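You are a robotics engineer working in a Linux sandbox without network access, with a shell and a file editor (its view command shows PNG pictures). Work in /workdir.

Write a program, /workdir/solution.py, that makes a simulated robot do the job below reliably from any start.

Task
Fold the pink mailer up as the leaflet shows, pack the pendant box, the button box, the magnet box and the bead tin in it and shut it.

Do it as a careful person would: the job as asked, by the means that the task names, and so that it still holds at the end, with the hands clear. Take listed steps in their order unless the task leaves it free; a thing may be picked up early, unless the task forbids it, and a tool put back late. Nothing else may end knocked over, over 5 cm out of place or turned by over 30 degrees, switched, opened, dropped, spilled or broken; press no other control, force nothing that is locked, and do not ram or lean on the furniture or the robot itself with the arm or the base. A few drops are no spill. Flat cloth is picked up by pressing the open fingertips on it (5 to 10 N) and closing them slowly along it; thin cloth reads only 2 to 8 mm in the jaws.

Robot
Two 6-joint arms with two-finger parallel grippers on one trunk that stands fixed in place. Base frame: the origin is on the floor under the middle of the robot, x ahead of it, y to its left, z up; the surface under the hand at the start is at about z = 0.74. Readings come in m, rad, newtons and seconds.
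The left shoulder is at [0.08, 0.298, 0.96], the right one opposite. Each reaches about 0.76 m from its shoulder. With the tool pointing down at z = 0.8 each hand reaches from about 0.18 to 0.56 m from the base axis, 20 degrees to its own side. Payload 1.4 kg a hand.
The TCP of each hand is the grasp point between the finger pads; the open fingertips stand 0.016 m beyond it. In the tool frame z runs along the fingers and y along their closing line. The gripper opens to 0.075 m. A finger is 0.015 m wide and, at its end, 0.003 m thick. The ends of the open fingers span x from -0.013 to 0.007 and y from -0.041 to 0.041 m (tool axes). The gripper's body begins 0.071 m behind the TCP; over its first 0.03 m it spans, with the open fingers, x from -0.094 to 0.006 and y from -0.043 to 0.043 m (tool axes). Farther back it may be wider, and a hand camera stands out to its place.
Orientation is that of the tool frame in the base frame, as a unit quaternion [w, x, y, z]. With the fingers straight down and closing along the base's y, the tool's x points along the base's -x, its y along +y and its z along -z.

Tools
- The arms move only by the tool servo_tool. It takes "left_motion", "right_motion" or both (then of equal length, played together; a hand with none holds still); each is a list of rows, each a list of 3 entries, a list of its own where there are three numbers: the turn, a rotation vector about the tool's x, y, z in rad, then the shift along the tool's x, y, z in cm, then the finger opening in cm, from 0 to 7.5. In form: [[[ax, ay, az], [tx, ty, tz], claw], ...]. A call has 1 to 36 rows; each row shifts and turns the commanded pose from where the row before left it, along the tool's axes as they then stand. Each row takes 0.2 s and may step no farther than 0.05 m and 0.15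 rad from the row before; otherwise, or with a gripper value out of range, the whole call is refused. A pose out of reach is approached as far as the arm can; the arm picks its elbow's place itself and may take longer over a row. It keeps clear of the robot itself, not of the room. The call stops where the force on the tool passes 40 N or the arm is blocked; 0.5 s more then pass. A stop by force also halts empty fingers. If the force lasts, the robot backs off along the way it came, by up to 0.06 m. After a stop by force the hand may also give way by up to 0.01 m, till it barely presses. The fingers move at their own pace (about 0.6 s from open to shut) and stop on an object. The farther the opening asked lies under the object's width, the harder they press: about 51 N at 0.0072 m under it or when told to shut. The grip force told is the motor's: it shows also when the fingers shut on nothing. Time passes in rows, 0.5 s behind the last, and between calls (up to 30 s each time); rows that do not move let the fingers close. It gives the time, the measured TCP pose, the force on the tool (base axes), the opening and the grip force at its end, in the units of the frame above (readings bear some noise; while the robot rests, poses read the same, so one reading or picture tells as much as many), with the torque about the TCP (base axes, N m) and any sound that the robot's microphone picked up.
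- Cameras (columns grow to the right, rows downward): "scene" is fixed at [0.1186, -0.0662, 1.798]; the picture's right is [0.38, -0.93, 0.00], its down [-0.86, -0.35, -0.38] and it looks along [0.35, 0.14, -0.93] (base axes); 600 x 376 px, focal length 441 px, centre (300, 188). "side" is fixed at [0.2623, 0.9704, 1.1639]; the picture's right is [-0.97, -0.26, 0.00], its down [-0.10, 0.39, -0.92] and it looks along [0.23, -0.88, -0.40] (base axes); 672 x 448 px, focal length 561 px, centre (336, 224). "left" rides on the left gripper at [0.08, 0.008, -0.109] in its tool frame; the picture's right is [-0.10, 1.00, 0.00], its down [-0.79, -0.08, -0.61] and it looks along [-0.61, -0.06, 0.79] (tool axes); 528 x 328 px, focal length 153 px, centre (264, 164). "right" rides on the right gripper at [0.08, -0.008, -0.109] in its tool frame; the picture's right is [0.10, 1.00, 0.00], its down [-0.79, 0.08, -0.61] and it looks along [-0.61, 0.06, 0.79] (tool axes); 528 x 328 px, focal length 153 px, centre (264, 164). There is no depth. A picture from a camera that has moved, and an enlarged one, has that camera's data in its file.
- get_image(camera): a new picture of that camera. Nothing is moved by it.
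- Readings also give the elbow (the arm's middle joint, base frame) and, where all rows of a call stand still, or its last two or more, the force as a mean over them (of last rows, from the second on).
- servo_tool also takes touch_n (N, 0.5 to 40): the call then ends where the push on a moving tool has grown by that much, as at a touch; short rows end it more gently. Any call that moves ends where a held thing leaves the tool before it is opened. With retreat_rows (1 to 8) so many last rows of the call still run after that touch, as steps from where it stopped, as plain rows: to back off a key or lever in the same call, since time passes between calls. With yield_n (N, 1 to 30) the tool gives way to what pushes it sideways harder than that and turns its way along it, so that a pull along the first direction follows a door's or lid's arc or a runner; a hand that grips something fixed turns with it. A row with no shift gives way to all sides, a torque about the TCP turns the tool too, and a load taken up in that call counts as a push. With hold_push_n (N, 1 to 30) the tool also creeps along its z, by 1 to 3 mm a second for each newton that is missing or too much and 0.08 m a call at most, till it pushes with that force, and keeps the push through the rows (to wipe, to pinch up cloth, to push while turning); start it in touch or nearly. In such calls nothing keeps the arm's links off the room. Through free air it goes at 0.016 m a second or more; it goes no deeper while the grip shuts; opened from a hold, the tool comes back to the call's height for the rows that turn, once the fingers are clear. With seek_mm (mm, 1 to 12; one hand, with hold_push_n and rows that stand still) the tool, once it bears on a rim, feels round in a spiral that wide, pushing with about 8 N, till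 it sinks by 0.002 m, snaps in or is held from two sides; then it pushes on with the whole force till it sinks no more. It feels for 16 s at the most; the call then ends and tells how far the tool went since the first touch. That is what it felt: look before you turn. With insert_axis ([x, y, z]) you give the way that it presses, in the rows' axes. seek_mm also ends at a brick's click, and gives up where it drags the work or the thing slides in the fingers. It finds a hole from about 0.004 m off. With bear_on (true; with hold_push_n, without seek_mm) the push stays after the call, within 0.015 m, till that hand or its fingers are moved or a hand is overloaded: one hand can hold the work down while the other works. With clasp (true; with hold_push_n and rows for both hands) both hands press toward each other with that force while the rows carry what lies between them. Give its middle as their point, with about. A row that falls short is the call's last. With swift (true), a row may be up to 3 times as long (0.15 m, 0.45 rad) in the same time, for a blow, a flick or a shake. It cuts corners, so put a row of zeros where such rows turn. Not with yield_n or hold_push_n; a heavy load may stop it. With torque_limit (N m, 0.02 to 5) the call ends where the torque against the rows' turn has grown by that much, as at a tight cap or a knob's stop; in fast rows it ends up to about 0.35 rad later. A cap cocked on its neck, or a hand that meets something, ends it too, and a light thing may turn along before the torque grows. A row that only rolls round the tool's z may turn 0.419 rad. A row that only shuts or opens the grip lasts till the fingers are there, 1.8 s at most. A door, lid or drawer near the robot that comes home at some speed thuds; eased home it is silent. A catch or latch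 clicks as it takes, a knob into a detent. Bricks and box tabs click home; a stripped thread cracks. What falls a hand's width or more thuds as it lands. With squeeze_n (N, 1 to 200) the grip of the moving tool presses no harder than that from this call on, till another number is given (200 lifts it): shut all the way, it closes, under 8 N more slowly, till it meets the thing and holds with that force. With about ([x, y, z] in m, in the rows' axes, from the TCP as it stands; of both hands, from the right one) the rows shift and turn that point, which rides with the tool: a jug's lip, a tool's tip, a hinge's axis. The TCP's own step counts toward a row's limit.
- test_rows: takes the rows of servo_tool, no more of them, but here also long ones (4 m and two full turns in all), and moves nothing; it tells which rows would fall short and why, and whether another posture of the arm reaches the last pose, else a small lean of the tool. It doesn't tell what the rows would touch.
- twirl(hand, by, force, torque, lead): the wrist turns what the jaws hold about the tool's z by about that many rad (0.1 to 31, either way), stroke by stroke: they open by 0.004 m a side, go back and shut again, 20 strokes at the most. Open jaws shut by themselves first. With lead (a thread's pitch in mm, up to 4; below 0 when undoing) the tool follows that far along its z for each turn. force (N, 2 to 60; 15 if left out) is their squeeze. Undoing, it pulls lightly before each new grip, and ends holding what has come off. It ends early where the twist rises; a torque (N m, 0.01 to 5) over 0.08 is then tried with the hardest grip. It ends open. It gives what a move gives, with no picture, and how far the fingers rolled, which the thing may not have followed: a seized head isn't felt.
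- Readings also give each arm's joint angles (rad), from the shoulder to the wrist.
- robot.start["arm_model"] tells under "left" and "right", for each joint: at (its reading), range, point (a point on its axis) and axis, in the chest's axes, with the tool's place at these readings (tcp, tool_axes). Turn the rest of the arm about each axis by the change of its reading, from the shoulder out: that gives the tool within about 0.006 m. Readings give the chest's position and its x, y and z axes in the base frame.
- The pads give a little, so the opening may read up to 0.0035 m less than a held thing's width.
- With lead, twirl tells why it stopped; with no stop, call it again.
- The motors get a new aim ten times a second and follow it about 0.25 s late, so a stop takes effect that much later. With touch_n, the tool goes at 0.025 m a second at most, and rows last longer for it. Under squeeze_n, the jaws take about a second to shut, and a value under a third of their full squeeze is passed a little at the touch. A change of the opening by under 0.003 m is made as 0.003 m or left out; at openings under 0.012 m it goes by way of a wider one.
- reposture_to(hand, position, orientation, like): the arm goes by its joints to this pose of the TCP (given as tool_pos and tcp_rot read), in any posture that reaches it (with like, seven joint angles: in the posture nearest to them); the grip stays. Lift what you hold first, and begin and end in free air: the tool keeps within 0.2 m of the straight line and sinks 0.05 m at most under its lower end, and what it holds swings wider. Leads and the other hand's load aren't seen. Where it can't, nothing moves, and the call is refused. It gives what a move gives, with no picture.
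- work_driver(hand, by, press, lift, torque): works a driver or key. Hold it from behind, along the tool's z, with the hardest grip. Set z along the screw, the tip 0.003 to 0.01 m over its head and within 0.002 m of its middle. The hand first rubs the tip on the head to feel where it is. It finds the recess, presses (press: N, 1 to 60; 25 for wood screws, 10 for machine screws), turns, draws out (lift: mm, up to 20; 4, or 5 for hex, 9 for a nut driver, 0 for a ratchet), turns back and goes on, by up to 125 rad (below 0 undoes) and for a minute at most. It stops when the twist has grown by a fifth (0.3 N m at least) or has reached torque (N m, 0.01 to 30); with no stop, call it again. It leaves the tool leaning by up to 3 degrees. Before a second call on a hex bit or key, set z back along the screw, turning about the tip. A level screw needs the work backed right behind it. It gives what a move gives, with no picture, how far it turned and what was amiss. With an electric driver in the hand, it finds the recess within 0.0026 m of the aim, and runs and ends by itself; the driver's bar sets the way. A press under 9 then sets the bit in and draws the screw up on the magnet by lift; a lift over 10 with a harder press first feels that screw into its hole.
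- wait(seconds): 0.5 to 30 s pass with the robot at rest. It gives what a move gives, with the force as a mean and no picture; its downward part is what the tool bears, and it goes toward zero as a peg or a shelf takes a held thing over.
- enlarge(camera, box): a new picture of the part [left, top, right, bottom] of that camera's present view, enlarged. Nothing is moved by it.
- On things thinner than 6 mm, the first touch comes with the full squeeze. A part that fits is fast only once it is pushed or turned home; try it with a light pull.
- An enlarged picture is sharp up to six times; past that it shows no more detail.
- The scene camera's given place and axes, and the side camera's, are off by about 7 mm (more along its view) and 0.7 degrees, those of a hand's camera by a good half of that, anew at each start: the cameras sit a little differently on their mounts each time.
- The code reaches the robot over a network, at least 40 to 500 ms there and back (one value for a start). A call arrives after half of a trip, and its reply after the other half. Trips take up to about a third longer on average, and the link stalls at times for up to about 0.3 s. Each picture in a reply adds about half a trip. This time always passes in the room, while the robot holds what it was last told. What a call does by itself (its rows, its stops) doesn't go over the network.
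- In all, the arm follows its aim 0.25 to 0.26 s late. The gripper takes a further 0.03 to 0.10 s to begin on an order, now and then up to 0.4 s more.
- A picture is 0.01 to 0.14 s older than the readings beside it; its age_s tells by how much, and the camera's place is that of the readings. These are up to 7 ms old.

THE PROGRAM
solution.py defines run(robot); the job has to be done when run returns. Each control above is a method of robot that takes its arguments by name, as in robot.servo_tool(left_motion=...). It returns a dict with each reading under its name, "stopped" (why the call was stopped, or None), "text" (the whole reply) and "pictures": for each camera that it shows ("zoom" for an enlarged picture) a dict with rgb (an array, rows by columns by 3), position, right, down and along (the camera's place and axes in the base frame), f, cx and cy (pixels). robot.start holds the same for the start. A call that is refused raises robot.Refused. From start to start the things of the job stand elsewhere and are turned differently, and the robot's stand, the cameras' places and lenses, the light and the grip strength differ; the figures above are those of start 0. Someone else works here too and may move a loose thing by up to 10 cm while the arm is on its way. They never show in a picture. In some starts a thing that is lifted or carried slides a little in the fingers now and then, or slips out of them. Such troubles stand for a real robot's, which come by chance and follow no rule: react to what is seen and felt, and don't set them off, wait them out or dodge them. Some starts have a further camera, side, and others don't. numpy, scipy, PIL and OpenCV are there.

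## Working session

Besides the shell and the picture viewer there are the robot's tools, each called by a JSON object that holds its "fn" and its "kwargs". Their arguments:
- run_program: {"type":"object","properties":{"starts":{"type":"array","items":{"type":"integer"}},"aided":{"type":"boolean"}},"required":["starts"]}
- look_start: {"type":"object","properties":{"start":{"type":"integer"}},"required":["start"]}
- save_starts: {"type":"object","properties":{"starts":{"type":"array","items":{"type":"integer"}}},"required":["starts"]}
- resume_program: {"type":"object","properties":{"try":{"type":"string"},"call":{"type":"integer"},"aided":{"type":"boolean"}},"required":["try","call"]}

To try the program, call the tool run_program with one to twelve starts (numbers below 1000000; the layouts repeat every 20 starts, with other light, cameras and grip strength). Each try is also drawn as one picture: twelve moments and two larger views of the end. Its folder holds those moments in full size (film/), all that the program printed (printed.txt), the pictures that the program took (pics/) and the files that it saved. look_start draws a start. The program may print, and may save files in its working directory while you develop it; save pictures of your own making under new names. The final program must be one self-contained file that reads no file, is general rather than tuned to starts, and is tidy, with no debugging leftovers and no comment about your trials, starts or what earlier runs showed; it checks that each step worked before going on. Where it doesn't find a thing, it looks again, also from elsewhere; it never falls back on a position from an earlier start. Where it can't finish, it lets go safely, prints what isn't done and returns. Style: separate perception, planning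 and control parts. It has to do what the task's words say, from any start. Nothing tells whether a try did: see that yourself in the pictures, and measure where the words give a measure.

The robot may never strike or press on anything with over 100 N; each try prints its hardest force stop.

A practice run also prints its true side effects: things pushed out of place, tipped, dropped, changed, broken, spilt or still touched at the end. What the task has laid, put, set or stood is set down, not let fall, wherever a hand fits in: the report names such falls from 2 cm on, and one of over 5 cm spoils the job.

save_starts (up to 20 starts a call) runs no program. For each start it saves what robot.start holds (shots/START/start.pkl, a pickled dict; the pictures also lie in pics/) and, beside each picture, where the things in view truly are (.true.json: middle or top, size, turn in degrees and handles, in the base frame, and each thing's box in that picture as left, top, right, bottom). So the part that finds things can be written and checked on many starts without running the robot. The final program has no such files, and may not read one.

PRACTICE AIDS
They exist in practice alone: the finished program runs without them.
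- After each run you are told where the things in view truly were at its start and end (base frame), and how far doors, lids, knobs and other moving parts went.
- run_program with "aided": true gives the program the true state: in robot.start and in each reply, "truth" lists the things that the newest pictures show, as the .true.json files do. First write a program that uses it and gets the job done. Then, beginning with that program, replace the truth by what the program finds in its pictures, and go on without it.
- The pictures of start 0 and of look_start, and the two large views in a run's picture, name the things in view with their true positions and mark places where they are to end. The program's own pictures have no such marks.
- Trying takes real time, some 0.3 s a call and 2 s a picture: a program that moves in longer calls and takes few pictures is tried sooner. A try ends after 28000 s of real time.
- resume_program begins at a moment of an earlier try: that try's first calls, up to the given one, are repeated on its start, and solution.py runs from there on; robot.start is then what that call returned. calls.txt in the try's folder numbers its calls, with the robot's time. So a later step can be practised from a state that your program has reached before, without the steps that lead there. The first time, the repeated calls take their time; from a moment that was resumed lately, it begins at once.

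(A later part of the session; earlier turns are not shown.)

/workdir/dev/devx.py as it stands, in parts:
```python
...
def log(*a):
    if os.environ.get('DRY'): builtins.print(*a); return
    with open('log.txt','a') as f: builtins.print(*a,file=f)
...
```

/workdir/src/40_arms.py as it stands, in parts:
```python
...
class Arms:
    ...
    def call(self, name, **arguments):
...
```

{"fn": "run_program", "kwargs": {"starts": [0,1,4,5,7,8], "aided": true}}

```text
start 0: the program ran to its end; ended at 325 s after 212 calls; force stops 0; side effects: none; picture: runs/061_start0/film.png
truly, at the start (base frame, m): pink mailer middle [0.404, 0.18, 0.741], turned -75.0 degrees; pendant box middle [0.603, 0.42, 0.748], turned 7.0 degrees; pink mailer inside top [0.408, 0.181, 0.743], turned -75.0 degrees; button box middle [0.437, 0.498, 0.748], turned -37.0 degrees; magnet box middle [0.436, -0.228, 0.748], turned -112.0 degrees; bead tin middle [0.577, -0.066, 0.748], turned 3.0 degrees; pink mailer left front ear middle [0.291, 0.256, 0.741], turned to -0.0 degrees (shut 90.0, open 0.0); pink mailer left outer wall middle [0.371, 0.298, 0.741], turned to -0.0 degrees (shut 90.0, open 0.0); pink mailer left wall top middle [0.36, 0.338, 0.741], turned to 0.0 degrees (shut 90.0, open 0.0); pink mailer front wall middle [0.317, 0.156, 0.741], turned to -0.0 degrees (shut 90.0, open 0.0); pink mailer left inner wall middle [0.349, 0.377, 0.741], turned to 0.0 degrees (shut 90.0, open 0.0); pink mailer left back ear middle [0.462, 0.303, 0.741], turned to 0.0 degrees (shut 90.0, open 0.0); pink mailer back wall middle [0.491, 0.204, 0.741], turned to -0.0 degrees (shut 90.0, open 0.0); pink mailer right front ear middle [0.346, 0.057, 0.741], turned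 to -0.0 degrees (shut 90.0, open 0.0); pink mailer right outer wall middle [0.436, 0.062, 0.741], turned to -0.0 degrees (shut 90.0, open 0.0); pink mailer left lid wing middle [0.548, 0.324, 0.741], turned to 0.0 degrees (shut 90.0, open 0.0)
truly, at the end (base frame, m): pink mailer middle [0.434, -0.001, 0.741], turned -91.0 degrees; pendant box middle [0.603, 0.42, 0.748], turned 7.0 degrees; pink mailer inside top [0.438, -0.001, 0.743], turned -91.0 degrees; button box middle [0.437, 0.498, 0.748], turned -37.0 degrees; magnet box middle [0.441, -0.391, 0.748], turned -137.0 degrees; bead tin middle [0.336, -0.403, 0.748], turned -41.0 degrees; pink mailer left inner wall middle [0.438, 0.196, 0.764], turned to 35.4 degrees (shut 90.0, open 0.0); pink mailer right inner wall middle [0.431, -0.206, 0.742], turned to 0.4 degrees (shut 90.0, open 0.0); pink mailer right wall top middle [0.432, -0.165, 0.742], turned to 0.3 degrees (shut 90.0, open 0.0); pink mailer left wall top middle [0.437, 0.162, 0.742], turned to 0.9 degrees (shut 90.0, open 0.0); pink mailer right lid wing middle [0.509, -0.103, 0.865], turned to -1.0 degrees (shut 90.0, open 0.0); pink mailer left lid wing middle [0.512, 0.098, 0.865], turned to 0.9 degrees (shut 90.0, open 0.0); pink mailer right front ear middle [0.353, -0.101, 0.767], turned to 24.7 degrees (shut 90.0, open 0.0); pink mailer left front ear middle [0.352, 0.103, 0.759], turned to 1.2 degrees (shut 90.0, open 0.0); pink mailer right outer wall middle [0.432, -0.123, 0.742], turned to 0.0 degrees (shut 90.0, open 0.0); pink mailer left outer wall middle [0.437, 0.121, 0.742], turned to 0.1 degrees (shut 90.0, open 0.0)
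truly, parts that move: pink mailer left front ear turns from 90 (shut) to 0 (open) degrees: -0 at the start, -0 to 1.4 on the way, 1.2 at the end; pink mailer left outer wall turns from 90 (shut) to 0 (open) degrees: -0 at the start, -0.1 to 9.1 on the way, 0.1 at the end; pink mailer left wall top turns from 90 (shut) to 0 (open) degrees: 0 at the start, -0.5 to 13.8 on the way, 0.9 at the end; pink mailer front wall turns from 90 (shut) to 0 (open) degrees: -0 at the start, -2.3 to 55.9 on the way, 28.2 at the end; pink mailer left inner wall turns from 90 (shut) to 0 (open) degrees: 0 at the start, -0.1 to 68.8 on the way, 35.4 at the end; pink mailer left back ear turns from 90 (shut) to 0 (open) degrees: 0 at the start, -58.6 to 1.3 on the way, -24 at the end; pink mailer back wall turns from 90 (shut) to 0 (open) degrees: -0 at the start, -0.5 to 156.9 on the way, 78.5 at the end; pink mailer right front ear turns from 90 (shut) to 0 (open) degrees: -0 at the start, -1.3 to 47.2 on the way, 24.7 at the end

start 1: the program ran to its end; ended at 916 s after 555 calls; force stops 0; side effects: none; picture: runs/061_start1/film.png
truly, at the start (base frame, m): pink mailer middle [0.315, 0.096, 0.741], turned -98.0 degrees; pendant box middle [0.278, 0.519, 0.748], turned 160.0 degrees; pink mailer inside top [0.319, 0.096, 0.743], turned -98.0 degrees; button box middle [0.452, 0.287, 0.748], turned -60.0 degrees; magnet box middle [0.39, -0.192, 0.748], turned -57.0 degrees; bead tin middle [0.259, -0.237, 0.748], turned 36.0 degrees; pink mailer right outer wall middle [0.298, -0.024, 0.741], turned to -0.0 degrees (shut 90.0, open 0.0); pink mailer right wall top middle [0.293, -0.066, 0.741], turned to 0.0 degrees (shut 90.0, open 0.0); pink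 mailer right front ear middle [0.213, 0.007, 0.741], turned to -0.0 degrees (shut 90.0, open 0.0); pink mailer right inner wall middle [0.287, -0.106, 0.741], turned to 0.0 degrees (shut 90.0, open 0.0); pink mailer right back ear middle [0.389, -0.018, 0.741], turned to 0.0 degrees (shut 90.0, open 0.0); pink mailer front wall middle [0.227, 0.109, 0.741], turned to -0.0 degrees (shut 90.0, open 0.0); pink mailer left inner wall middle [0.344, 0.299, 0.741], turned to 0.0 degrees (shut 90.0, open 0.0); pink mailer left wall top middle [0.338, 0.259, 0.741], turned to 0.0 degrees (shut 90.0, open 0.0); pink mailer back wall middle [0.405, 0.084, 0.741], turned to -0.0 degrees (shut 90.0, open 0.0); pink mailer left outer wall middle [0.332, 0.217, 0.741], turned to -0.0 degrees (shut 90.0, open 0.0)
truly, at the end (base frame, m): pink mailer middle [0.408, 0.001, 0.741], turned -89.0 degrees; pendant box middle [0.404, 0.003, 0.751], turned -179.0 degrees; pink mailer inside top [0.412, 0.001, 0.743], turned -89.0 degrees; button box middle [0.405, 0.003, 0.766], turned 0.0 degrees; magnet box middle [0.403, -0.002, 0.782], turned -89.0 degrees; bead tin middle [0.403, -0.002, 0.797], turned 19.0 degrees; pink mailer left wall top middle [0.406, 0.081, 0.819], turned to 89.1 degrees (shut 90.0, open 0.0); pink mailer right wall top middle [0.41, -0.08, 0.819], turned to 89.6 degrees (shut 90.0, open 0.0); pink mailer left front ear middle [0.377, 0.08, 0.779], turned to 89.8 degrees (shut 90.0, open 0.0); pink mailer right front ear middle [0.381, -0.08, 0.779], turned to 89.5 degrees (shut 90.0, open 0.0); pink mailer left outer wall middle [0.406, 0.084, 0.78], turned to 89.7 degrees (shut 90.0, open 0.0); pink mailer right outer wall middle [0.41, -0.083, 0.78],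 turned to 89.7 degrees (shut 90.0, open 0.0); pink mailer left inner wall middle [0.406, 0.077, 0.781], turned to 90.4 degrees (shut 90.0, open 0.0); pink mailer right inner wall middle [0.409, -0.076, 0.781], turned to 89.9 degrees (shut 90.0, open 0.0); pink mailer left lid wing middle [0.409, 0.07, 0.788], turned to 95.4 degrees (shut 90.0, open 0.0); pink mailer right lid wing middle [0.412, -0.07, 0.788], turned to 93.5 degrees (shut 90.0, open 0.0)
truly, parts that move: pink mailer right outer wall turns from 90 (shut) to 0 (open) degrees: -0 at the start, -0.7 to 90.4 on the way, 89.7 at the end; pink mailer right wall top turns from 90 (shut) to 0 (open) degrees: 0 at the start, -0.1 to 91.2 on the way, 89.6 at the end; pink mailer right front ear turns from 90 (shut) to 0 (open) degrees: -0 at the start, -57.3 to 159.5 on the way, 89.5 at the end; pink mailer right inner wall turns from 90 (shut) to 0 (open) degrees: 0 at the start, 0 to 137.3 on the way, 89.9 at the end; pink mailer right back ear turns from 90 (shut) to 0 (open) degrees: 0 at the start, -71.2 to 162.5 on the way, 89.5 at the end; pink mailer front wall turns from 90 (shut) to 0 (open) degrees: -0 at the start, -0 to 156.4 on the way, 89.3 at the end; pink mailer left inner wall turns from 90 (shut) to 0 (open) degrees: 0 at the start, 0 to 135.3 on the way, 90.4 at the end; pink mailer left wall top turns from 90 (shut) to 0 (open) degrees: 0 at the start, -0.3 to 92 on the way, 89.1 at the end

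start 4: the program ran to its end; ended at 833 s after 564 calls; force stops 0; side effects: none; picture: runs/061_start4/film.png
truly, at the start (base frame, m): pink mailer middle [0.469, 0.158, 0.741], turned 146.0 degrees; pendant box middle [0.276, 0.398, 0.748], turned -75.0 degrees; pink mailer inside top [0.467, 0.155, 0.743], turned 146.0 degrees; button box middle [0.514, 0.508, 0.748], turned 72.0 degrees; magnet box middle [0.318, -0.232, 0.748], turned 157.0 degrees; bead tin middle [0.479, -0.243, 0.748], turned -100.0 degrees; pink mailer tuck flap middle [0.322, -0.06, 0.741], turned to -0.0 degrees (shut 90.0, open 0.0); pink mailer right wall top middle [0.333, 0.25, 0.741], turned to 0.0 degrees (shut 90.0, open 0.0); pink mailer right front ear middle [0.433, 0.289, 0.741], turned to -0.0 degrees (shut 90.0, open 0.0); pink mailer right inner wall middle [0.299, 0.272, 0.741], turned to 0.0 degrees (shut 90.0, open 0.0); pink mailer right outer wall middle [0.368, 0.226, 0.741], turned to -0.0 degrees (shut 90.0, open 0.0); pink mailer lid middle [0.369, 0.01, 0.741], turned to -0.0 degrees (shut 90.0, open 0.0); pink mailer right lid wing middle [0.287, 0.067, 0.741], turned to 0.0 degrees (shut 90.0, open 0.0); pink mailer right back ear middle [0.334, 0.142, 0.741], turned to 0.0 degrees (shut 90.0, open 0.0); pink mailer front wall middle [0.519, 0.232, 0.741], turned to -0.0 degrees (shut 90.0, open 0.0); pink mailer left lid wing middle [0.453, -0.045, 0.741], turned to 0.0 degrees (shut 90.0, open 0.0)
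truly, at the end (base frame, m): pink mailer middle [0.419, -0.004, 0.741], turned -87.0 degrees; pendant box middle [0.416, -0.003, 0.751], turned -177.0 degrees; pink mailer inside top [0.423, -0.004, 0.743], turned -87.0 degrees; button box middle [0.419, -0.003, 0.766], turned 4.0 degrees; magnet box middle [0.42, -0.008, 0.782], turned -176.0 degrees; bead tin middle [0.416, -0.006, 0.797], turned -106.0 degrees; pink mailer right wall top middle [0.423, -0.084, 0.818], turned to 90.4 degrees (shut 90.0, open 0.0); pink mailer left wall top middle [0.414, 0.076, 0.819], turned to 88.8 degrees (shut 90.0, open 0.0); pink mailer right front ear middle [0.394, -0.086, 0.779], turned to 89.5 degrees (shut 90.0, open 0.0); pink mailer right outer wall middle [0.423, -0.088, 0.78], turned to 89.7 degrees (shut 90.0, open 0.0); pink mailer left front ear middle [0.385, 0.074, 0.779], turned to 89.5 degrees (shut 90.0, open 0.0); pink mailer left outer wall middle [0.414, 0.079, 0.78], turned to 89.7 degrees (shut 90.0, open 0.0); pink mailer right inner wall middle [0.423, -0.08, 0.781], turned to 89.1 degrees (shut 90.0, open 0.0); pink mailer right lid wing middle [0.425, -0.075, 0.788], turned to 92.7 degrees (shut 90.0, open 0.0); pink mailer left inner wall middle [0.415, 0.072, 0.781], turned to 90.7 degrees (shut 90.0, open 0.0); pink mailer left lid wing middle [0.418, 0.065, 0.788], turned to 95.4 degrees (shut 90.0, open 0.0)
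truly, parts that move: pink mailer tuck flap turns from 90 (shut) to 0 (open) degrees: -0 at the start, -1.8 to 114.2 on the way, 88.2 at the end; pink mailer right wall top turns from 90 (shut) to 0 (open) degrees: 0 at the start, -0.1 to 93 on the way, 90.4 at the end; pink mailer right front ear turns from 90 (shut) to 0 (open) degrees: -0 at the start, -42.3 to 157.9 on the way, 89.5 at the end; pink mailer right inner wall turns from 90 (shut) to 0 (open) degrees: 0 at the start, 0 to 137.8 on the way, 89.1 at the end; pink mailer right outer wall turns from 90 (shut) to 0 (open) degrees: -0 at the start, -0.8 to 90.4 on the way, 89.7 at the end; pink mailer lid turns from 90 (shut) to 0 (open) degrees: -0 at the start, -9.8 to 91.5 on the way, 91.5 at the end; pink mailer right lid wing turns from 90 (shut) to 0 (open) degrees: 0 at the start, -1.2 to 161 on the way, 92.7 at the end; pink mailer right back ear turns from 90 (shut) to 0 (open) degrees: 0 at the start, -63.3 to 161.3 on the way, 89.5 at the end

start 5: the program ran to its end; ended at 826 s after 514 calls; force stops 0; side effects: none; picture: runs/061_start5/film.png
truly, at the start (base frame, m): pink mailer middle [0.423, -0.032, 0.741], turned -96.0 degrees; pendant box middle [0.632, 0.16, 0.748], turned -98.0 degrees; pink mailer inside top [0.427, -0.032, 0.743], turned -96.0 degrees; button box middle [0.475, 0.319, 0.748], turned -107.0 degrees; magnet box middle [0.453, -0.412, 0.748], turned -133.0 degrees; bead tin middle [0.314, -0.251, 0.748], turned 121.0 degrees; pink mailer right front ear middle [0.323, -0.124, 0.741], turned to -0.0 degrees (shut 90.0, open 0.0); pink mailer right outer wall middle [0.409, -0.153, 0.741], turned to -0.0 degrees (shut 90.0, open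 0.0); pink mailer front wall middle [0.334, -0.021, 0.741], turned to -0.0 degrees (shut 90.0, open 0.0); pink mailer right wall top middle [0.404, -0.194, 0.741], turned to 0.0 degrees (shut 90.0, open 0.0); pink mailer right inner wall middle [0.399, -0.235, 0.741], turned to 0.0 degrees (shut 90.0, open 0.0); pink mailer right back ear middle [0.499, -0.144, 0.741], turned to 0.0 degrees (shut 90.0, open 0.0); pink mailer left front ear middle [0.346, 0.081, 0.741], turned to -0.0 degrees (shut 90.0, open 0.0); pink mailer back wall middle [0.512, -0.042, 0.741], turned to -0.0 degrees (shut 90.0, open 0.0); pink mailer left outer wall middle [0.436, 0.09, 0.741], turned to -0.0 degrees (shut 90.0, open 0.0); pink mailer right lid wing middle [0.587, -0.151, 0.741], turned to 0.0 degrees (shut 90.0, open 0.0)
truly, at the end (base frame, m): pink mailer middle [0.413, -0.006, 0.741], turned -92.0 degrees; pendant box middle [0.407, -0.003, 0.751], turned -91.0 degrees; pink mailer inside top [0.417, -0.006, 0.743], turned -92.0 degrees; button box middle [0.407, 0.003, 0.766], turned -92.0 degrees; magnet box middle [0.409, -0.004, 0.782], turned -92.0 degrees; bead tin middle [0.407, -0.009, 0.797], turned 107.0 degrees; pink mailer right wall top middle [0.41, -0.086, 0.818], turned to 90.6 degrees (shut 90.0, open 0.0); pink mailer left wall top middle [0.416, 0.074, 0.818], turned to 90.7 degrees (shut 90.0, open 0.0); pink mailer right front ear middle [0.381, -0.085, 0.779], turned to 89.5 degrees (shut 90.0, open 0.0); pink mailer right outer wall middle [0.41, -0.089, 0.78], turned to 89.7 degrees (shut 90.0, open 0.0); pink mailer left front ear middle [0.387, 0.075, 0.779], turned to 89.7 degrees (shut 90.0, open 0.0); pink mailer left outer wall middle [0.416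, 0.078, 0.78], turned to 89.7 degrees (shut 90.0, open 0.0); pink mailer right inner wall middle [0.41, -0.082, 0.781], turned to 88.8 degrees (shut 90.0, open 0.0); pink mailer right lid wing middle [0.413, -0.076, 0.788], turned to 94.0 degrees (shut 90.0, open 0.0); pink mailer left inner wall middle [0.416, 0.071, 0.781], turned to 88.8 degrees (shut 90.0, open 0.0); pink mailer right back ear middle [0.438, -0.087, 0.778], turned to 89.5 degrees (shut 90.0, open 0.0)
truly, parts that move: pink mailer right front ear turns from 90 (shut) to 0 (open) degrees: -0 at the start, -45 to 166 on the way, 89.5 at the end; pink mailer right outer wall turns from 90 (shut) to 0 (open) degrees: -0 at the start, -0.5 to 90.4 on the way, 89.7 at the end; pink mailer front wall turns from 90 (shut) to 0 (open) degrees: -0 at the start, -0 to 152.9 on the way, 89.3 at the end; pink mailer right wall top turns from 90 (shut) to 0 (open) degrees: 0 at the start, 0 to 91.4 on the way, 90.6 at the end; pink mailer right inner wall turns from 90 (shut) to 0 (open) degrees: 0 at the start, -0.1 to 136.4 on the way, 88.8 at the end; pink mailer right back ear turns from 90 (shut) to 0 (open) degrees: 0 at the start, -70.1 to 158.4 on the way, 89.5 at the end; pink mailer left front ear turns from 90 (shut) to 0 (open) degrees: -0 at the start, -45 to 154.6 on the way, 89.7 at the end; pink mailer back wall turns from 90 (shut) to 0 (open) degrees: -0 at the start, -0.5 to 160.1 on the way, 89.1 at the end

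start 7: the program ran to its end; ended at 914 s after 563 calls; force stops 0; side effects: none; picture: runs/061_start7/film.png
truly, at the start (base frame, m): pink mailer middle [0.403, 0.099, 0.741], turned -94.0 degrees; pendant box middle [0.417, 0.489, 0.748], turned 4.0 degrees; pink mailer inside top [0.407, 0.099, 0.743], turned -94.0 degrees; button box middle [0.31, 0.318, 0.748], turned 43.0 degrees; magnet box middle [0.502, -0.24, 0.748], turned -103.0 degrees; bead tin middle [0.289, -0.089, 0.748], turned -152.0 degrees; pink mailer right front ear middle [0.308, 0.002, 0.741], turned to -0.0 degrees (shut 90.0, open 0.0); pink mailer front wall middle [0.313, 0.105, 0.741], turned to -0.0 degrees (shut 90.0, open 0.0); pink mailer right outer wall middle [0.395, -0.023, 0.741], turned to -0.0 degrees (shut 90.0, open 0.0); pink mailer right wall top middle [0.392, -0.065, 0.741], turned to 0.0 degrees (shut 90.0, open 0.0); pink mailer right inner wall middle [0.389, -0.105, 0.741], turned to 0.0 degrees (shut 90.0, open 0.0); pink mailer left front ear middle [0.321, 0.207, 0.741], turned to -0.0 degrees (shut 90.0, open 0.0); pink mailer right back ear middle [0.484, -0.01, 0.741], turned to 0.0 degrees (shut 90.0, open 0.0); pink mailer left outer wall middle [0.411, 0.221, 0.741], turned to -0.0 degrees (shut 90.0, open 0.0); pink mailer left wall top middle [0.414, 0.262, 0.741], turned to 0.0 degrees (shut 90.0, open 0.0); pink mailer left inner wall middle [0.416, 0.303, 0.741], turned to 0.0 degrees (shut 90.0, open 0.0)
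truly, at the end (base frame, m): pink mailer middle [0.413, 0.003, 0.741], turned -90.0 degrees; pendant box middle [0.413, 0.004, 0.751], turned 0.0 degrees; pink mailer inside top [0.417, 0.003, 0.743], turned -90.0 degrees; button box middle [0.409, 0.005, 0.766], turned -1.0 degrees; magnet box middle [0.404, 0.0, 0.782], turned -91.0 degrees; bead tin middle [0.404, 0.001, 0.797], turned -155.0 degrees; pink mailer right wall top middle [0.413, -0.077, 0.819], turned to 89.5 degrees (shut 90.0, open 0.0); pink mailer left wall top middle [0.413, 0.084, 0.819], turned to 88.6 degrees (shut 90.0, open 0.0); pink mailer right front ear middle [0.384, -0.077, 0.779], turned to 89.5 degrees (shut 90.0, open 0.0); pink mailer right outer wall middle [0.413, -0.08, 0.78], turned to 89.7 degrees (shut 90.0, open 0.0); pink mailer left front ear middle [0.384, 0.084, 0.779], turned to 89.5 degrees (shut 90.0, open 0.0); pink mailer left outer wall middle [0.413, 0.087, 0.78], turned to 89.7 degrees (shut 90.0, open 0.0); pink mailer right inner wall middle [0.413, -0.073, 0.781], turned to 90.0 degrees (shut 90.0, open 0.0); pink mailer left inner wall middle [0.413, 0.08, 0.781], turned to 90.9 degrees (shut 90.0, open 0.0); pink mailer right lid wing middle [0.416, -0.066, 0.788], turned to 94.4 degrees (shut 90.0, open 0.0); pink mailer left lid wing middle [0.416, 0.073, 0.788], turned to 94.6 degrees (shut 90.0, open 0.0)
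truly, parts that move: pink mailer right front ear turns from 90 (shut) to 0 (open) degrees: -0 at the start, -44.6 to 167.8 on the way, 89.5 at the end; pink mailer front wall turns from 90 (shut) to 0 (open) degrees: -0 at the start, -0 to 152.9 on the way, 89.3 at the end; pink mailer right outer wall turns from 90 (shut) to 0 (open) degrees: -0 at the start, -0.5 to 90.3 on the way, 89.7 at the end; pink mailer right wall top turns from 90 (shut) to 0 (open) degrees: 0 at the start, 0 to 92 on the way, 89.5 at the end; pink mailer right inner wall turns from 90 (shut) to 0 (open) degrees: 0 at the start, -0.1 to 136.6 on the way, 90 at the end; pink mailer left front ear turns from 90 (shut) to 0 (open) degrees: -0 at the start, -44.7 to 154.5 on the way, 89.5 at the end; pink mailer right back ear turns from 90 (shut) to 0 (open) degrees: 0 at the start, -72.6 to 160.2 on the way, 89.5 at the end; pink mailer left outer wall turns from 90 (shut) to 0 (open) degrees: -0 at the start, -0.1 to 90.4 on the way, 89.7 at the end

start 8: the program ran to its end; ended at 980 s after 548 calls; force stops 0; side effects: none; picture: runs/061_start8/film.png
truly, at the start (base frame, m): pink mailer middle [0.408, 0.005, 0.741], turned -100.0 degrees; pendant box middle [0.561, 0.236, 0.748], turned 86.0 degrees; pink mailer inside top [0.412, 0.004, 0.743], turned -100.0 degrees; button box middle [0.403, 0.33, 0.748], turned 65.0 degrees; magnet box middle [0.493, -0.251, 0.748], turned 35.0 degrees; bead tin middle [0.327, -0.318, 0.748], turned 131.0 degrees; pink mailer right front ear middle [0.303, -0.081, 0.741], turned to -0.0 degrees (shut 90.0, open 0.0); pink mailer right wall top middle [0.38, -0.156, 0.741], turned to 0.0 degrees (shut 90.0, open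 0.0); pink mailer right inner wall middle [0.373, -0.197, 0.741], turned to 0.0 degrees (shut 90.0, open 0.0); pink mailer right outer wall middle [0.387, -0.115, 0.741], turned to -0.0 degrees (shut 90.0, open 0.0); pink mailer front wall middle [0.319, 0.021, 0.741], turned to -0.0 degrees (shut 90.0, open 0.0); pink mailer right back ear middle [0.477, -0.111, 0.741], turned to 0.0 degrees (shut 90.0, open 0.0); pink mailer back wall middle [0.497, -0.01, 0.741], turned to -0.0 degrees (shut 90.0, open 0.0); pink mailer right lid wing middle [0.565, -0.124, 0.741], turned to 0.0 degrees (shut 90.0, open 0.0); pink mailer left inner wall middle [0.443, 0.207, 0.741], turned to 0.0 degrees (shut 90.0, open 0.0); pink mailer left front ear middle [0.338, 0.122, 0.741], turned to -0.0 degrees (shut 90.0, open 0.0)
truly, at the end (base frame, m): pink mailer middle [0.406, 0.008, 0.741], turned -89.0 degrees; pendant box middle [0.404, 0.011, 0.751], turned 91.0 degrees; pink mailer inside top [0.41, 0.008, 0.743], turned -89.0 degrees; button box middle [0.404, 0.012, 0.766], turned 0.0 degrees; magnet box middle [0.397, 0.008, 0.782], turned 1.0 degrees; bead tin middle [0.4, 0.008, 0.797], turned 141.0 degrees; pink mailer right wall top middle [0.406, -0.073, 0.818], turned to 90.8 degrees (shut 90.0, open 0.0); pink mailer left wall top middle [0.405, 0.088, 0.819], turned to 86.3 degrees (shut 90.0, open 0.0); pink mailer right front ear middle [0.377, -0.073, 0.779], turned to 89.5 degrees (shut 90.0, open 0.0); pink mailer right outer wall middle [0.406, -0.076, 0.78], turned to 89.7 degrees (shut 90.0, open 0.0); pink mailer left front ear middle [0.376, 0.087, 0.779], turned to 89.5 degrees (shut 90.0, open 0.0); pink mailer right inner wall middle [0.406, -0.069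, 0.781], turned to 88.7 degrees (shut 90.0, open 0.0); pink mailer left outer wall middle [0.405, 0.091, 0.78], turned to 89.7 degrees (shut 90.0, open 0.0); pink mailer right lid wing middle [0.409, -0.062, 0.788], turned to 94.3 degrees (shut 90.0, open 0.0); pink mailer left inner wall middle [0.405, 0.084, 0.781], turned to 93.1 degrees (shut 90.0, open 0.0); pink mailer right back ear middle [0.434, -0.072, 0.778], turned to 89.5 degrees (shut 90.0, open 0.0)
truly, parts that move: pink mailer right front ear turns from 90 (shut) to 0 (open) degrees: -0 at the start, -39.4 to 166.9 on the way, 89.5 at the end; pink mailer right wall top turns from 90 (shut) to 0 (open) degrees: 0 at the start, 0 to 92.9 on the way, 90.8 at the end; pink mailer right inner wall turns from 90 (shut) to 0 (open) degrees: 0 at the start, 0 to 136.5 on the way, 88.7 at the end; pink mailer right outer wall turns from 90 (shut) to 0 (open) degrees: -0 at the start, -0.6 to 90.4 on the way, 89.7 at the end; pink mailer front wall turns from 90 (shut) to 0 (open) degrees: -0 at the start, -0.8 to 151.4 on the way, 89.3 at the end; pink mailer right back ear turns from 90 (shut) to 0 (open) degrees: 0 at the start, -69.2 to 160.7 on the way, 89.5 at the end; pink mailer back wall turns from 90 (shut) to 0 (open) degrees: -0 at the start, -1.3 to 160.1 on the way, 89.4 at the end; pink mailer right lid wing turns from 90 (shut) to 0 (open) degrees: 0 at the start, -1.3 to 162.5 on the way, 94.3 at the end
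```

```bash
cd /workdir && cat > dev/sum.sh <<'EOF'
#!/bin/bash
# sum.sh [run] : steps tried, failures and the last sight of each start
cd /workdir/runs; n=${1:-$(ls | tail -1 | cut -d_ -f1)}
for d in $(ls -d ${n}_start* | sort -V); do echo "## $d $(grep "checkpoint" $d/log.txt | sed 's/== checkpoint //; s/ call.*//; s/^[a-z]*-//; s/creaseside/cs/; s/creasewall/cw/; s/raiseback/rb/; s/raisefront/rf/; s/startbackear/sbe/; s/foldear/fe/; s/rightbackwall/rbw/; s/creaseouter/co/; s/lockside/lk/; s/foldwing/fw/; s/foldtuck/ft/; s/shutlid/sl/; s/tiltback/tb/' | grep -v "^cal\|^clear\|^walls\|ears$\|side$\|^flaps\|^shut$" | tr '\n' ' ')"
grep "FAILURE\|PRINT\|leant on\|force on\|blocked\|heard: [^c]" $d/log.txt | sed 's/hand out of reach, approached as far as the arm can/OOR/' | cut -c1-200 | head -8; grep " see " $d/log.txt | tail -1 | cut -c1-150; done
EOF
cat > dev/seg.sh <<'EOF'
#!/bin/bash
# seg.sh run start from to : the log between two call numbers
awk -v a=$3 -v b=$4 '{n=-1; if(match($0,/^[0-9]+ /)) n=$1+0; else if($1=="see"||$1=="item") n=$2+0; else if($2=="checkpoint") n=$5+0; else if(match($1,/^\[[0-9]+\]/)) n=substr($1,2)+0; if(n>=0) c=n; if(c>=a&&c<=b) print}' /workdir/runs/$1_start$2/log.txt | sed 's/== checkpoint [a-z]*-/== /; s/ call [0-9]* t[0-9]*//; s/hand out of reach, approached as far as the arm can/OOR/; s/; the commanded pose is now the measured one//' | cut -c1-${5:-180}
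EOF
chmod +x dev/*.sh; dev/sum.sh
```

```text
## 061_start0 cs52 cw93 rb114 tb131 cw141 cs160 cs177 cs194 
FAILURE Failure('the right inner stays at 0 degrees') [('stages', 2125), ('raise_walls', 1853), ('achieve', 1276)]
   see 211 (441,2,-90.4) sc 0.54 miss [0.2 0.5] -0.0 RI=0/0
## 061_start1 cs85 cw124 rb146 tb163 cw173 cs193 rf210 sbe227 fe246 fe258 co273 rbw283 lk289 sbe313 fe334 fe347 co360 lk370 pack fw504 fw514 ft526 sl536 end 
   see 554 (414,-1,-89.3) sc 0.89 miss [-1.1 -0.5] -0.1 LID=91/92
## 061_start4 cs57 cw132 rb154 tb171 cw181 cs201 rf218 sbe235 fe253 fe266 co280 rbw290 lk296 sbe318 fe338 fe350 co365 lk375 pack fw512 fw522 ft534 sl545 end 
   see 563 (412,-3,-87.0) sc 0.92 miss [-1.4 -1.1] -0.0 LID=86/92
## 061_start5 cs67 cw107 rb129 tb146 cw156 cs176 rf193 sbe210 fe229 fe241 co256 rbw266 lk272 sbe295 fe315 fe326 co340 lk350 pack fw461 fw471 ft483 sl495 end 
   see 513 (419,-5,-92.0) sc 0.92 miss [-0.1  0.1] 0.4 LID=88/92 RW=90/94
## 061_start7 cs83 cw116 rb137 tb154 cw164 cs183 rf200 sbe217 fe236 fe247 co260 rbw270 lk276 sbe315 fe334 fe347 fe359 co374 lk384 pack fw511 fw521 ft533 sl544 end 
   see 562 (422,1,-90.1) sc 0.88 miss [ 0.3 -1. ] -0.2 LID=89/92
## 061_start8 cs76 cw108 rb130 tb147 cw157 cs177 rf194 sbe211 sbe231 fe243 fe255 co270 rbw280 lk286 sbe307 fe327 fe338 co351 lk365 pack fw495 fw505 ft517 sl529 end 
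   see 547 (416,0,-89.7) sc 0.91 miss [ 1.8 -0.9] 0.0 LID=88/92
```

```bash
cd /workdir && dev/seg.sh 061 0 52 93 | grep -v "slid\|see"; dev/seg.sh 061 0 114 180 | grep -v high; grep -h "^   w " runs/061_start*/log.txt | sort | uniq -c | tr '\n' ';'
```

```text
== checkpoint walls
== creaseside52
78 t81 pin |r 21,21,1 lag 10,3,-17 F 4,0,26 | 
80 t84 table 0.6 |l -251,23,1 lag -1,1,-4 F 0,-1,5 w50 | 
81 t86 edge |l -237,24,1 lag 20,2,2 F -7,0,3 w51 | 
82 t88 lift 30 |l -226,24,39 lag 38,8,3 F -12,-1,3 w52 | LI=16 LT=13
83 t89 lift 42 |l -215,23,51 lag 22,5,3 F -7,1,5 w51 | LI=31
84 t90 lift 52 |l -204,24,59 lag 9,1,1 F -2,0,1 w50 | LI=36 LT=12 LO=5
85 t91 lift 62 |l -195,24,64 lag 5,-1,1 F -1,2,0 w50 | LI=40 LT=14 LO=7
87 t95 creased |l -162,24,71 lag 5,-1,1 F -1,-1,0 w50 | LI=69 LO=9
== creasewall93
   see 114 (345,-1,-89.7) sc 0.53 miss [-0.1  1.1] 0.3 BW=28/28
== raiseback114
116 t142 pin |l -148,1,1 lag -22,3,-19 F -1,1,23 | LO=-0
118 t150 back 132 |r -10,8,54 lag 4,-6,-4 F 1,-2,2 |box 0,1,3 +0 t1 | LT=2 BW=132 LID=2 RBE=6
125 t160 dwelt |r -8,-4,26 lag 14,-10,-17 F 1,3,10 |l -147,0,1 lag -23,3,-19 F -1,0,20 |box 0,1,1 -1 t0 | BW=157 LBE=-59 RBE=-59
   see 131 (345,-1,-90.3) sc 0.54 miss [-0.4  0.4] -0.1 BW=93/92 RBE=-20/-27
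== tiltback131
133 t179 pin |l -148,0,1 lag -22,3,-18 F 0,1,25 | LBE=-27 BW=92
135 t184 leant |r 112,70,133 lag 0,-3,0 F 0,-2,0 | RBE=-27
   see 141 (345,-1,-90.2) sc 0.55 miss [0.8 0.3] -0.3 BW=78/92
== creasewall141
143 t205 gripped |l -206,25,34 lag 0,-1,-1 F 1,0,1 w2 | BW=77
   w 2.1
144 t206 carried |l -207,23,34 lag 0,1,-1 F 1,-2,1 w2 |box 0,-3,2 -0 t0 | RT=0
146 t211 astride |l -182,24,159 lag 6,0,3 F -3,2,1 w2 |r 94,-96,24 lag -7,-2,6 F 3,-1,0 w50 |box -1,-5,56 -0 t19 | LI=32 RO=6 RT=3 LO=3 RI=3
   w 3.0
149 t215 ear held |l -208,24,35 lag 2,0,-2 F -1,-2,1 w2 |r 93,-94,18 lag 2,-4,-2 F 1,-1,4 w3 |box -3,-4,3 -0 t1 | RFE=46 LI=37 RO=-1 RT=1 LO=-0 FW=-2 LBE=-25 RI=1
151 t223 front creased |l -208,24,36 lag 1,0,-3 F 0,-1,0 w2 |r 97,-55,46 lag -2,-2,3 F 0,-2,0 w3 |box -2,1,4 +1 t2 | RFE=47 FW=56
   see 160 (441,3,-90.6) sc 0.55 miss [0.8 1.2] 0.1 FW=29/28
== creaseside160
162 t242 pin |l -18,-20,-2 lag -22,-29,-21 F -5,1,27 | FW=28 BW=78 RFE=25
164 t245 table -0.9 |r 251,-24,-1 lag 1,-6,-3 F -1,2,8 w50 | 
165 t246 edge |r 242,-21,-1 lag -26,-4,4 F 9,0,5 w51 | 
166 t248 lift 30 |r 184,-18,37 lag 0,-2,0 F 0,0,-1 w50 | 
167 t250 lift 42 |r 191,-21,50 lag 0,-3,0 F -1,2,-1 w50 | 
168 t250 lift 52 |r 194,-23,58 lag 0,-2,0 F 0,1,1 w50 | 
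169 t251 lift 62 |r 190,-22,63 lag -1,-2,2 F -1,0,-1 w50 | 
171 t255 creased |r 156,-20,70 lag 0,-2,0 F 1,-1,0 w50 | 
   see 177 (441,3,-90.5) sc 0.54 miss [0.5 1.2] 0.0 RI=-0/0
== creaseside177
179 t271 pin |l -18,-20,-2 lag -22,-29,-21 F -5,0,27 | 
     13    w 2.0;      2    w 2.1;     15    w 2.2;      4    w 2.3;      4    w 2.4;      1    w 2.5;      3    w 2.7;      2    w 2.8;      2    w 2.9;      1    w 3.0;      1    w 3.1;      1    w 3.2;      3    w 8.6;      1    w 8.7;      1    w 8.8;
```

```bash
cd /workdir && for s in 1 4 5 7 8; do echo "# $s"; grep -h "table \|lift 30\|lift 52\| creased |[lr] [-0-9]*,-*2[0-9],[67]" runs/061_start$s/log.txt | grep -v "^table" | cut -c1-110; done; dev/seg.sh 061 1 146 162; dev/seg.sh 061 8 211 243; dev/seg.sh 061 7 270 312
```

```text
# 1
111 t132 table -0.1 |l -250,21,0 lag -2,4,-3 F -1,1,11 w50 | 
113 t136 lift 30 |l -226,22,37 lag 39,10,4 F -13,-1,2 w51 | LI=16 LT=13
115 t138 lift 52 |l -198,22,57 lag 3,3,2 F -1,1,0 w50 | LI=43 LO=3
118 t143 creased |l -160,21,68 lag 3,1,3 F -2,-1,0 w50 | LI=72 LO=8
197 t303 table 2.7 |r 249,-23,3 lag 3,-6,-7 F 2,-1,20 w49 | 
199 t307 lift 30 |r 226,-22,40 lag -41,2,5 F 12,-1,3 w51 | RI=15 RT=13
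201 t310 lift 52 |r 199,-25,60 lag -5,0,2 F 1,3,0 w50 | RI=43 RO=2
204 t315 creased |r 161,-24,72 lag -5,3,2 F 2,-1,0 w50 | RI=70
# 4
119 t125 table 1.4 |l -253,23,1 lag 1,2,-5 F 0,0,9 w50 | 
121 t129 lift 30 |l -227,24,40 lag 39,8,2 F -11,0,4 w51 | LI=16 LT=13
123 t131 lift 52 |l -204,23,60 lag 9,1,0 F -1,-1,0 w50 | LI=36 LT=12 LO=6
126 t136 creased |l -163,24,72 lag 6,-1,1 F -2,-1,0 w50 | LI=69 LO=8
205 t278 table -0.5 |r 251,-22,-1 lag 2,-7,-4 F 1,-1,12 w50 | 
207 t282 lift 30 |r 225,-21,37 lag -39,1,5 F 11,0,4 w52 | RI=16 RT=13
209 t284 lift 52 |r 206,-23,55 lag -11,-2,4 F 4,0,2 w51 | RI=40
212 t289 creased |r 161,-23,69 lag -5,1,2 F 1,-1,1 w50 | RI=68 RT=16 RO=9
# 5
94 t106 table 0.9 |l -250,19,1 lag -2,6,-4 F -1,3,22 w50 | 
96 t109 lift 30 |l -229,21,35 lag 41,11,7 F -13,0,3 w52 | LI=14 LT=12
98 t112 lift 52 |l -218,21,55 lag 22,4,7 F -7,3,4 w51 | LI=29
101 t117 creased |l -162,20,68 lag 5,3,4 F -2,0,2 w50 | LI=80 LO=2
180 t271 table 1.2 |r 251,-18,1 lag 1,-12,-5 F 0,-2,17 w49 | 
182 t274 lift 30 |r 226,-18,39 lag -41,-2,5 F 12,0,4 w51 | RI=16 RT=13
184 t277 lift 52 |r 202,-19,56 lag -8,-5,5 F 2,1,0 w50 | RI=40
# 7
103 t121 table -0.5 |l -252,23,0 lag 0,2,-3 F -1,1,18 w50 | 
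105 t125 lift 30 |l -228,23,36 lag 40,8,5 F -11,-2,4 w51 | LI=14 LT=12
107 t127 lift 52 |l -217,23,53 lag 21,2,7 F -8,2,5 w50 | LI=30
110 t133 creased |l -162,21,68 lag 6,2,3 F -1,-1,0 w50 | LI=80 LT=10 LO=2
187 t282 table 3.5 |r 249,-22,4 lag 3,-7,-8 F 2,-1,20 w50 | 
189 t286 lift 30 |r 226,-23,42 lag -40,3,5 F 11,1,2 w51 | RI=16 RT=13
191 t289 lift 52 |r 199,-25,61 lag -5,0,2 F 2,0,1 w50 | RI=35 RO=8
194 t294 creased |r 161,-24,74 lag -5,2,2 F 1,1,0 w50 | RI=64 RT=16 RO=12
# 8
95 t129 table 0.3 |l -252,21,0 lag 1,4,-4 F -2,-1,14 w50 | 
97 t133 lift 30 |l -227,22,36 lag 39,9,5 F -11,1,2 w50 | LI=14 LT=12
99 t136 lift 52 |l -215,22,55 lag 20,2,6 F -6,1,4 w50 | LI=31
102 t141 creased |l -152,22,75 lag -3,0,-4 F 0,1,7 w49 | LI=97 LT=2
181 t308 table 2.6 |r 254,-26,3 lag -2,-4,-7 F 1,-1,16 w50 | 
183 t313 lift 30 |r 226,-26,40 lag -41,5,5 F 11,2,4 w51 | RI=16 RT=13
185 t315 lift 52 |r 202,-27,59 lag -8,2,3 F 1,1,0 w50 | RI=39 RO=4
188 t321 creased |r 162,-25,72 lag -6,3,2 F 2,-1,0 w50 |box 2,1,1 -0 t0 | RI=69
   see 146 (345,1,-90.2) sc 0.72 miss [0. 0.] -0.2 BW=26/28
== raiseback146
148 t196 pin |l -145,-2,1 lag -25,6,-18 F -2,0,26 | BW=28
150 t205 back 132 |r -11,-2,59 lag 5,4,-9 F 2,-1,5 | LT=2 BW=137 LID=2 LBE=-3 RBE=-1
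151 t207 high 8 |r -11,-14,46 lag 16,0,-32 F 8,6,23 | BW=146 LBE=-17 RBE=-17
152 t208 high 4 |r -11,-16,42 lag 16,2,-34 F 9,7,24 | BW=149 LBE=-26 RBE=-26
153 t209 high -1 |r -12,-18,38 lag 17,4,-35 F 9,6,24 | BW=152 LBE=-35 RBE=-36
154 t211 high -6 |r -11,-19,33 lag 17,6,-29 F 4,4,17 | BW=158 LBE=-60 RBE=-60
155 t212 high -8 |r -11,-19,31 lag 16,5,-21 F -1,2,9 | BW=161 LID=-2 LBE=-71 RBE=-71
157 t215 dwelt |r -10,-18,32 lag 15,4,-17 F -2,2,7 |l -144,-2,1 lag -25,6,-18 F -2,1,24 | 
   see 211 (448,3,-89.7) sc 0.76 miss [ 2.4 -1.3] -0.9 FW=89/89
== checkpoint lears
== startbackear211
213 t373 gripped |r 64,-55,47 lag -2,2,-3 F 0,-2,3 w2 |box 1,-4,2 +0 t0 | RFE=-9 FW=88 RO=0 RT=1 LFE=-18
   w 2.2
   see 217 (435,3,-89.4) sc 0.76 miss [ 2.1 -1.7] -0.2 RFE=-16/-9
219 t382 pushed to -20 f1.4 |l -114,68,11 lag 2,-3,2 F 2,1,-1 |box 3,-2,2 -0 t0 | LBE=-9
220 t383 pushed to 4 f1.1 |l -118,54,13 lag 3,-3,2 F 1,4,-2 |box 3,-1,2 -0 t0 | LBE=8
221 t385 pushed to 29 f2.0 |l -116,47,15 lag 3,-9,2 F -2,5,0 |box 0,-5,3 +2 t1 | LI=53
222 t386 pushed to 54 f3.6 |l -107,41,18 lag 6,-14,1 F -3,7,1 |box -3,-9,5 +4 t4 | LBE=6 RFE=-11 FW=92 LT=1 LI=56 BW=86
223 t387 pushed to 79 f4.3 |l -90,41,27 lag 5,-22,-5 F -3,7,2 |box -7,-16,7 +8 t6 | LBE=2 RFE=-15 FW=95 BW=89 LT=2 LI=79
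224 t388 pushed to 105 f3.5 |l -73,40,29 lag 5,-19,-3 F -4,6,-2 |box -5,-14,10 +6 t9 | LBE=26 FW=99 BW=92 RO=2 LT=-0 LW=9
227 t393 dwelt |l -77,30,26 lag 6,-31,-11 F -3,8,2 |r 64,-57,47 lag 0,13,-2 F 1,-2,8 w3 |box -7,-20,8 +8 t7 | BW=96 LW=11
   see 231 (423,6,-88.3) sc 0.76 miss [ 2.6 -1.4] -0.3 LBE=6/4 RBE=-21/-37
== startbackear231
233 t412 pushed to 19 f2.3 |l -116,47,12 lag 2,-8,3 F 0,4,0 |box 3,-3,2 +1 t0 | LBE=10 RFE=-10 FW=89 LI=44 LW=0
234 t413 pushed to 41 f2.3 |l -111,31,12 lag 4,-6,3 F 0,2,-1 |box 1,-4,1 +1 t0 | LBE=30
235 t414 pushed to 62 f2.2 |l -102,21,11 lag 4,-5,3 F -1,2,-1 |box 2,-4,1 +1 t0 | LBE=52
236 t416 pushed to 83 f2.3 |l -90,16,11 lag 5,-3,4 F -2,2,-1 |box 2,-4,1 -0 t0 | LBE=72 BW=93
237 t417 pushed to 105 f2.5 |l -78,15,11 lag 5,0,5 F -2,-1,0 |box 3,-3,2 -0 t0 | LBE=91
239 t421 dwelt |l -76,16,13 lag 5,-1,6 F -1,1,-1 |r 66,-52,47 lag 0,8,-2 F 1,-1,2 w2 |box 3,-2,1 -1 t0 | LBE=93 BW=90
   see 243 (423,5,-88.8) sc 0.70 miss [ 2.4 -1.8] -0.8 LBE=53/52 RBE=-22/-37
== foldear243
   see 270 (430,-0,-89.7) sc 0.71 miss [-0.5 -0.6] -0.6 LID=-4/0 TK=10/1 LO=38/38 RT=0/4
== rightbackwall270
272 t443 leant |l -112,65,133 lag 0,0,1 F -1,1,-1 | 
   see 276 (430,0,-89.6) sc 0.74 miss [-0.2 -0.5] -0.8 BW=91/90 TK=10/1 RT=0/4
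== lockside276
278 t454 scoop |l -123,-10,40 lag -1,-1,-2 F 0,2,0 w62 |r 60,-53,44 lag -3,1,2 F 0,1,1 w2 |box -2,-1,2 -1 t0 | LT=2 LO=81 LI=44
279 t457 scooped |l -82,4,58 lag 8,1,6 F -3,0,0 w68 |r 58,-50,45 lag -10,1,5 F 3,-1,0 w2 |box -2,3,2 -2 t0 | LI=81 LT=10 RFE=-7 LO=90 BW=88
   [281] stopped in row 3 (left hand): the held thing left the tool
282 t462 rolled |l -75,15,27 lag -3,-1,-2 F -1,-3,4 w15 |r 62,-52,45 lag -4,-4,1 F 1,0,-2 w2 |box 1,1,2 -2 t0 | LI=124 LBE=90 LT=49
285 t465 closed |l -78,16,20 lag -4,-3,-2 F 0,-1,3 w11 |r 61,-53,45 lag -4,-3,1 F 0,0,-2 w2 |box 0,0,2 -1 t0 | LI=121 LT=56
286 t466 press 2 |l -79,16,17 lag -5,-5,-10 F -4,-8,23 w9 |box 1,1,2 -1 t0 | LT=59
287 t467 press 8 |l -79,15,17 lag -8,-11,-15 F 0,-2,28 w8 |box 1,1,2 -1 t0 | 
288 t468 press 14 |l -80,14,12 lag -11,-16,-16 F -3,-8,27 w8 |box 1,1,2 -1 t0 | LI=119
289 t469 press 19 |l -82,12,11 lag -13,-20,-18 F -3,-5,31 w8 |box 1,1,2 -1 t0 | 
290 t470 press 23 |l -83,11,10 lag -15,-23,-20 F -1,-6,34 w8 |box 1,1,2 -1 t0 | 
292 t473 eased |l -77,15,21 lag -2,-2,1 F 1,1,0 w16 |box -2,-2,2 -1 t0 | LT=56
295 t477 closed |l -79,14,20 lag -4,-1,-2 F 0,1,4 w9 |r 61,-54,45 lag -3,-2,1 F 0,1,-2 w2 |box -1,-1,2 -1 t0 | LT=60
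296 t478 press 2 |l -80,14,17 lag -5,-3,-9 F -1,-5,23 w9 |box 0,-1,2 -1 t0 | 
297 t479 press 8 |l -81,13,15 lag -8,-9,-13 F -2,-8,29 w9 |box 0,-1,2 -1 t0 | 
298 t480 press 14 |l -82,12,12 lag -11,-14,-15 F -3,-4,28 w9 |box 0,-1,2 -1 t0 | LT=61
299 t481 press 19 |l -83,10,10 lag -13,-18,-17 F -2,-6,32 w9 |box 0,-1,2 -1 t0 | 
300 t482 press 23 |l -83,9,9 lag -15,-21,-19 F 1,-2,38 w9 |box 0,-1,2 -1 t0 | LI=116 LT=64
302 t484 eased |l -78,14,21 lag -2,-1,1 F 0,2,-1 w16 |box -2,-2,2 -1 t0 | LI=114 LT=60
305 t488 closed |l -81,13,20 lag -4,0,-1 F 0,0,4 w11 |r 60,-54,45 lag -3,-2,1 F -1,0,-2 w2 |box -2,-3,2 -1 t0 | LI=119
   [306] heard: click
306 t489 press 2 |l -81,15,16 lag -6,-5,-8 F 0,-6,18 w10 |box -1,-2,2 -1 t0 | LI=101 LT=80
308 t494 pressed home |l -82,11,7 lag -14,-23,-18 F 1,-4,29 w13 |box -1,-2,2 -1 t0 | LI=89 LT=90
310 t498 eased |l -80,12,21 lag 1,1,1 F 1,-1,0 w16 |box -2,-3,2 -1 t1 | 
```

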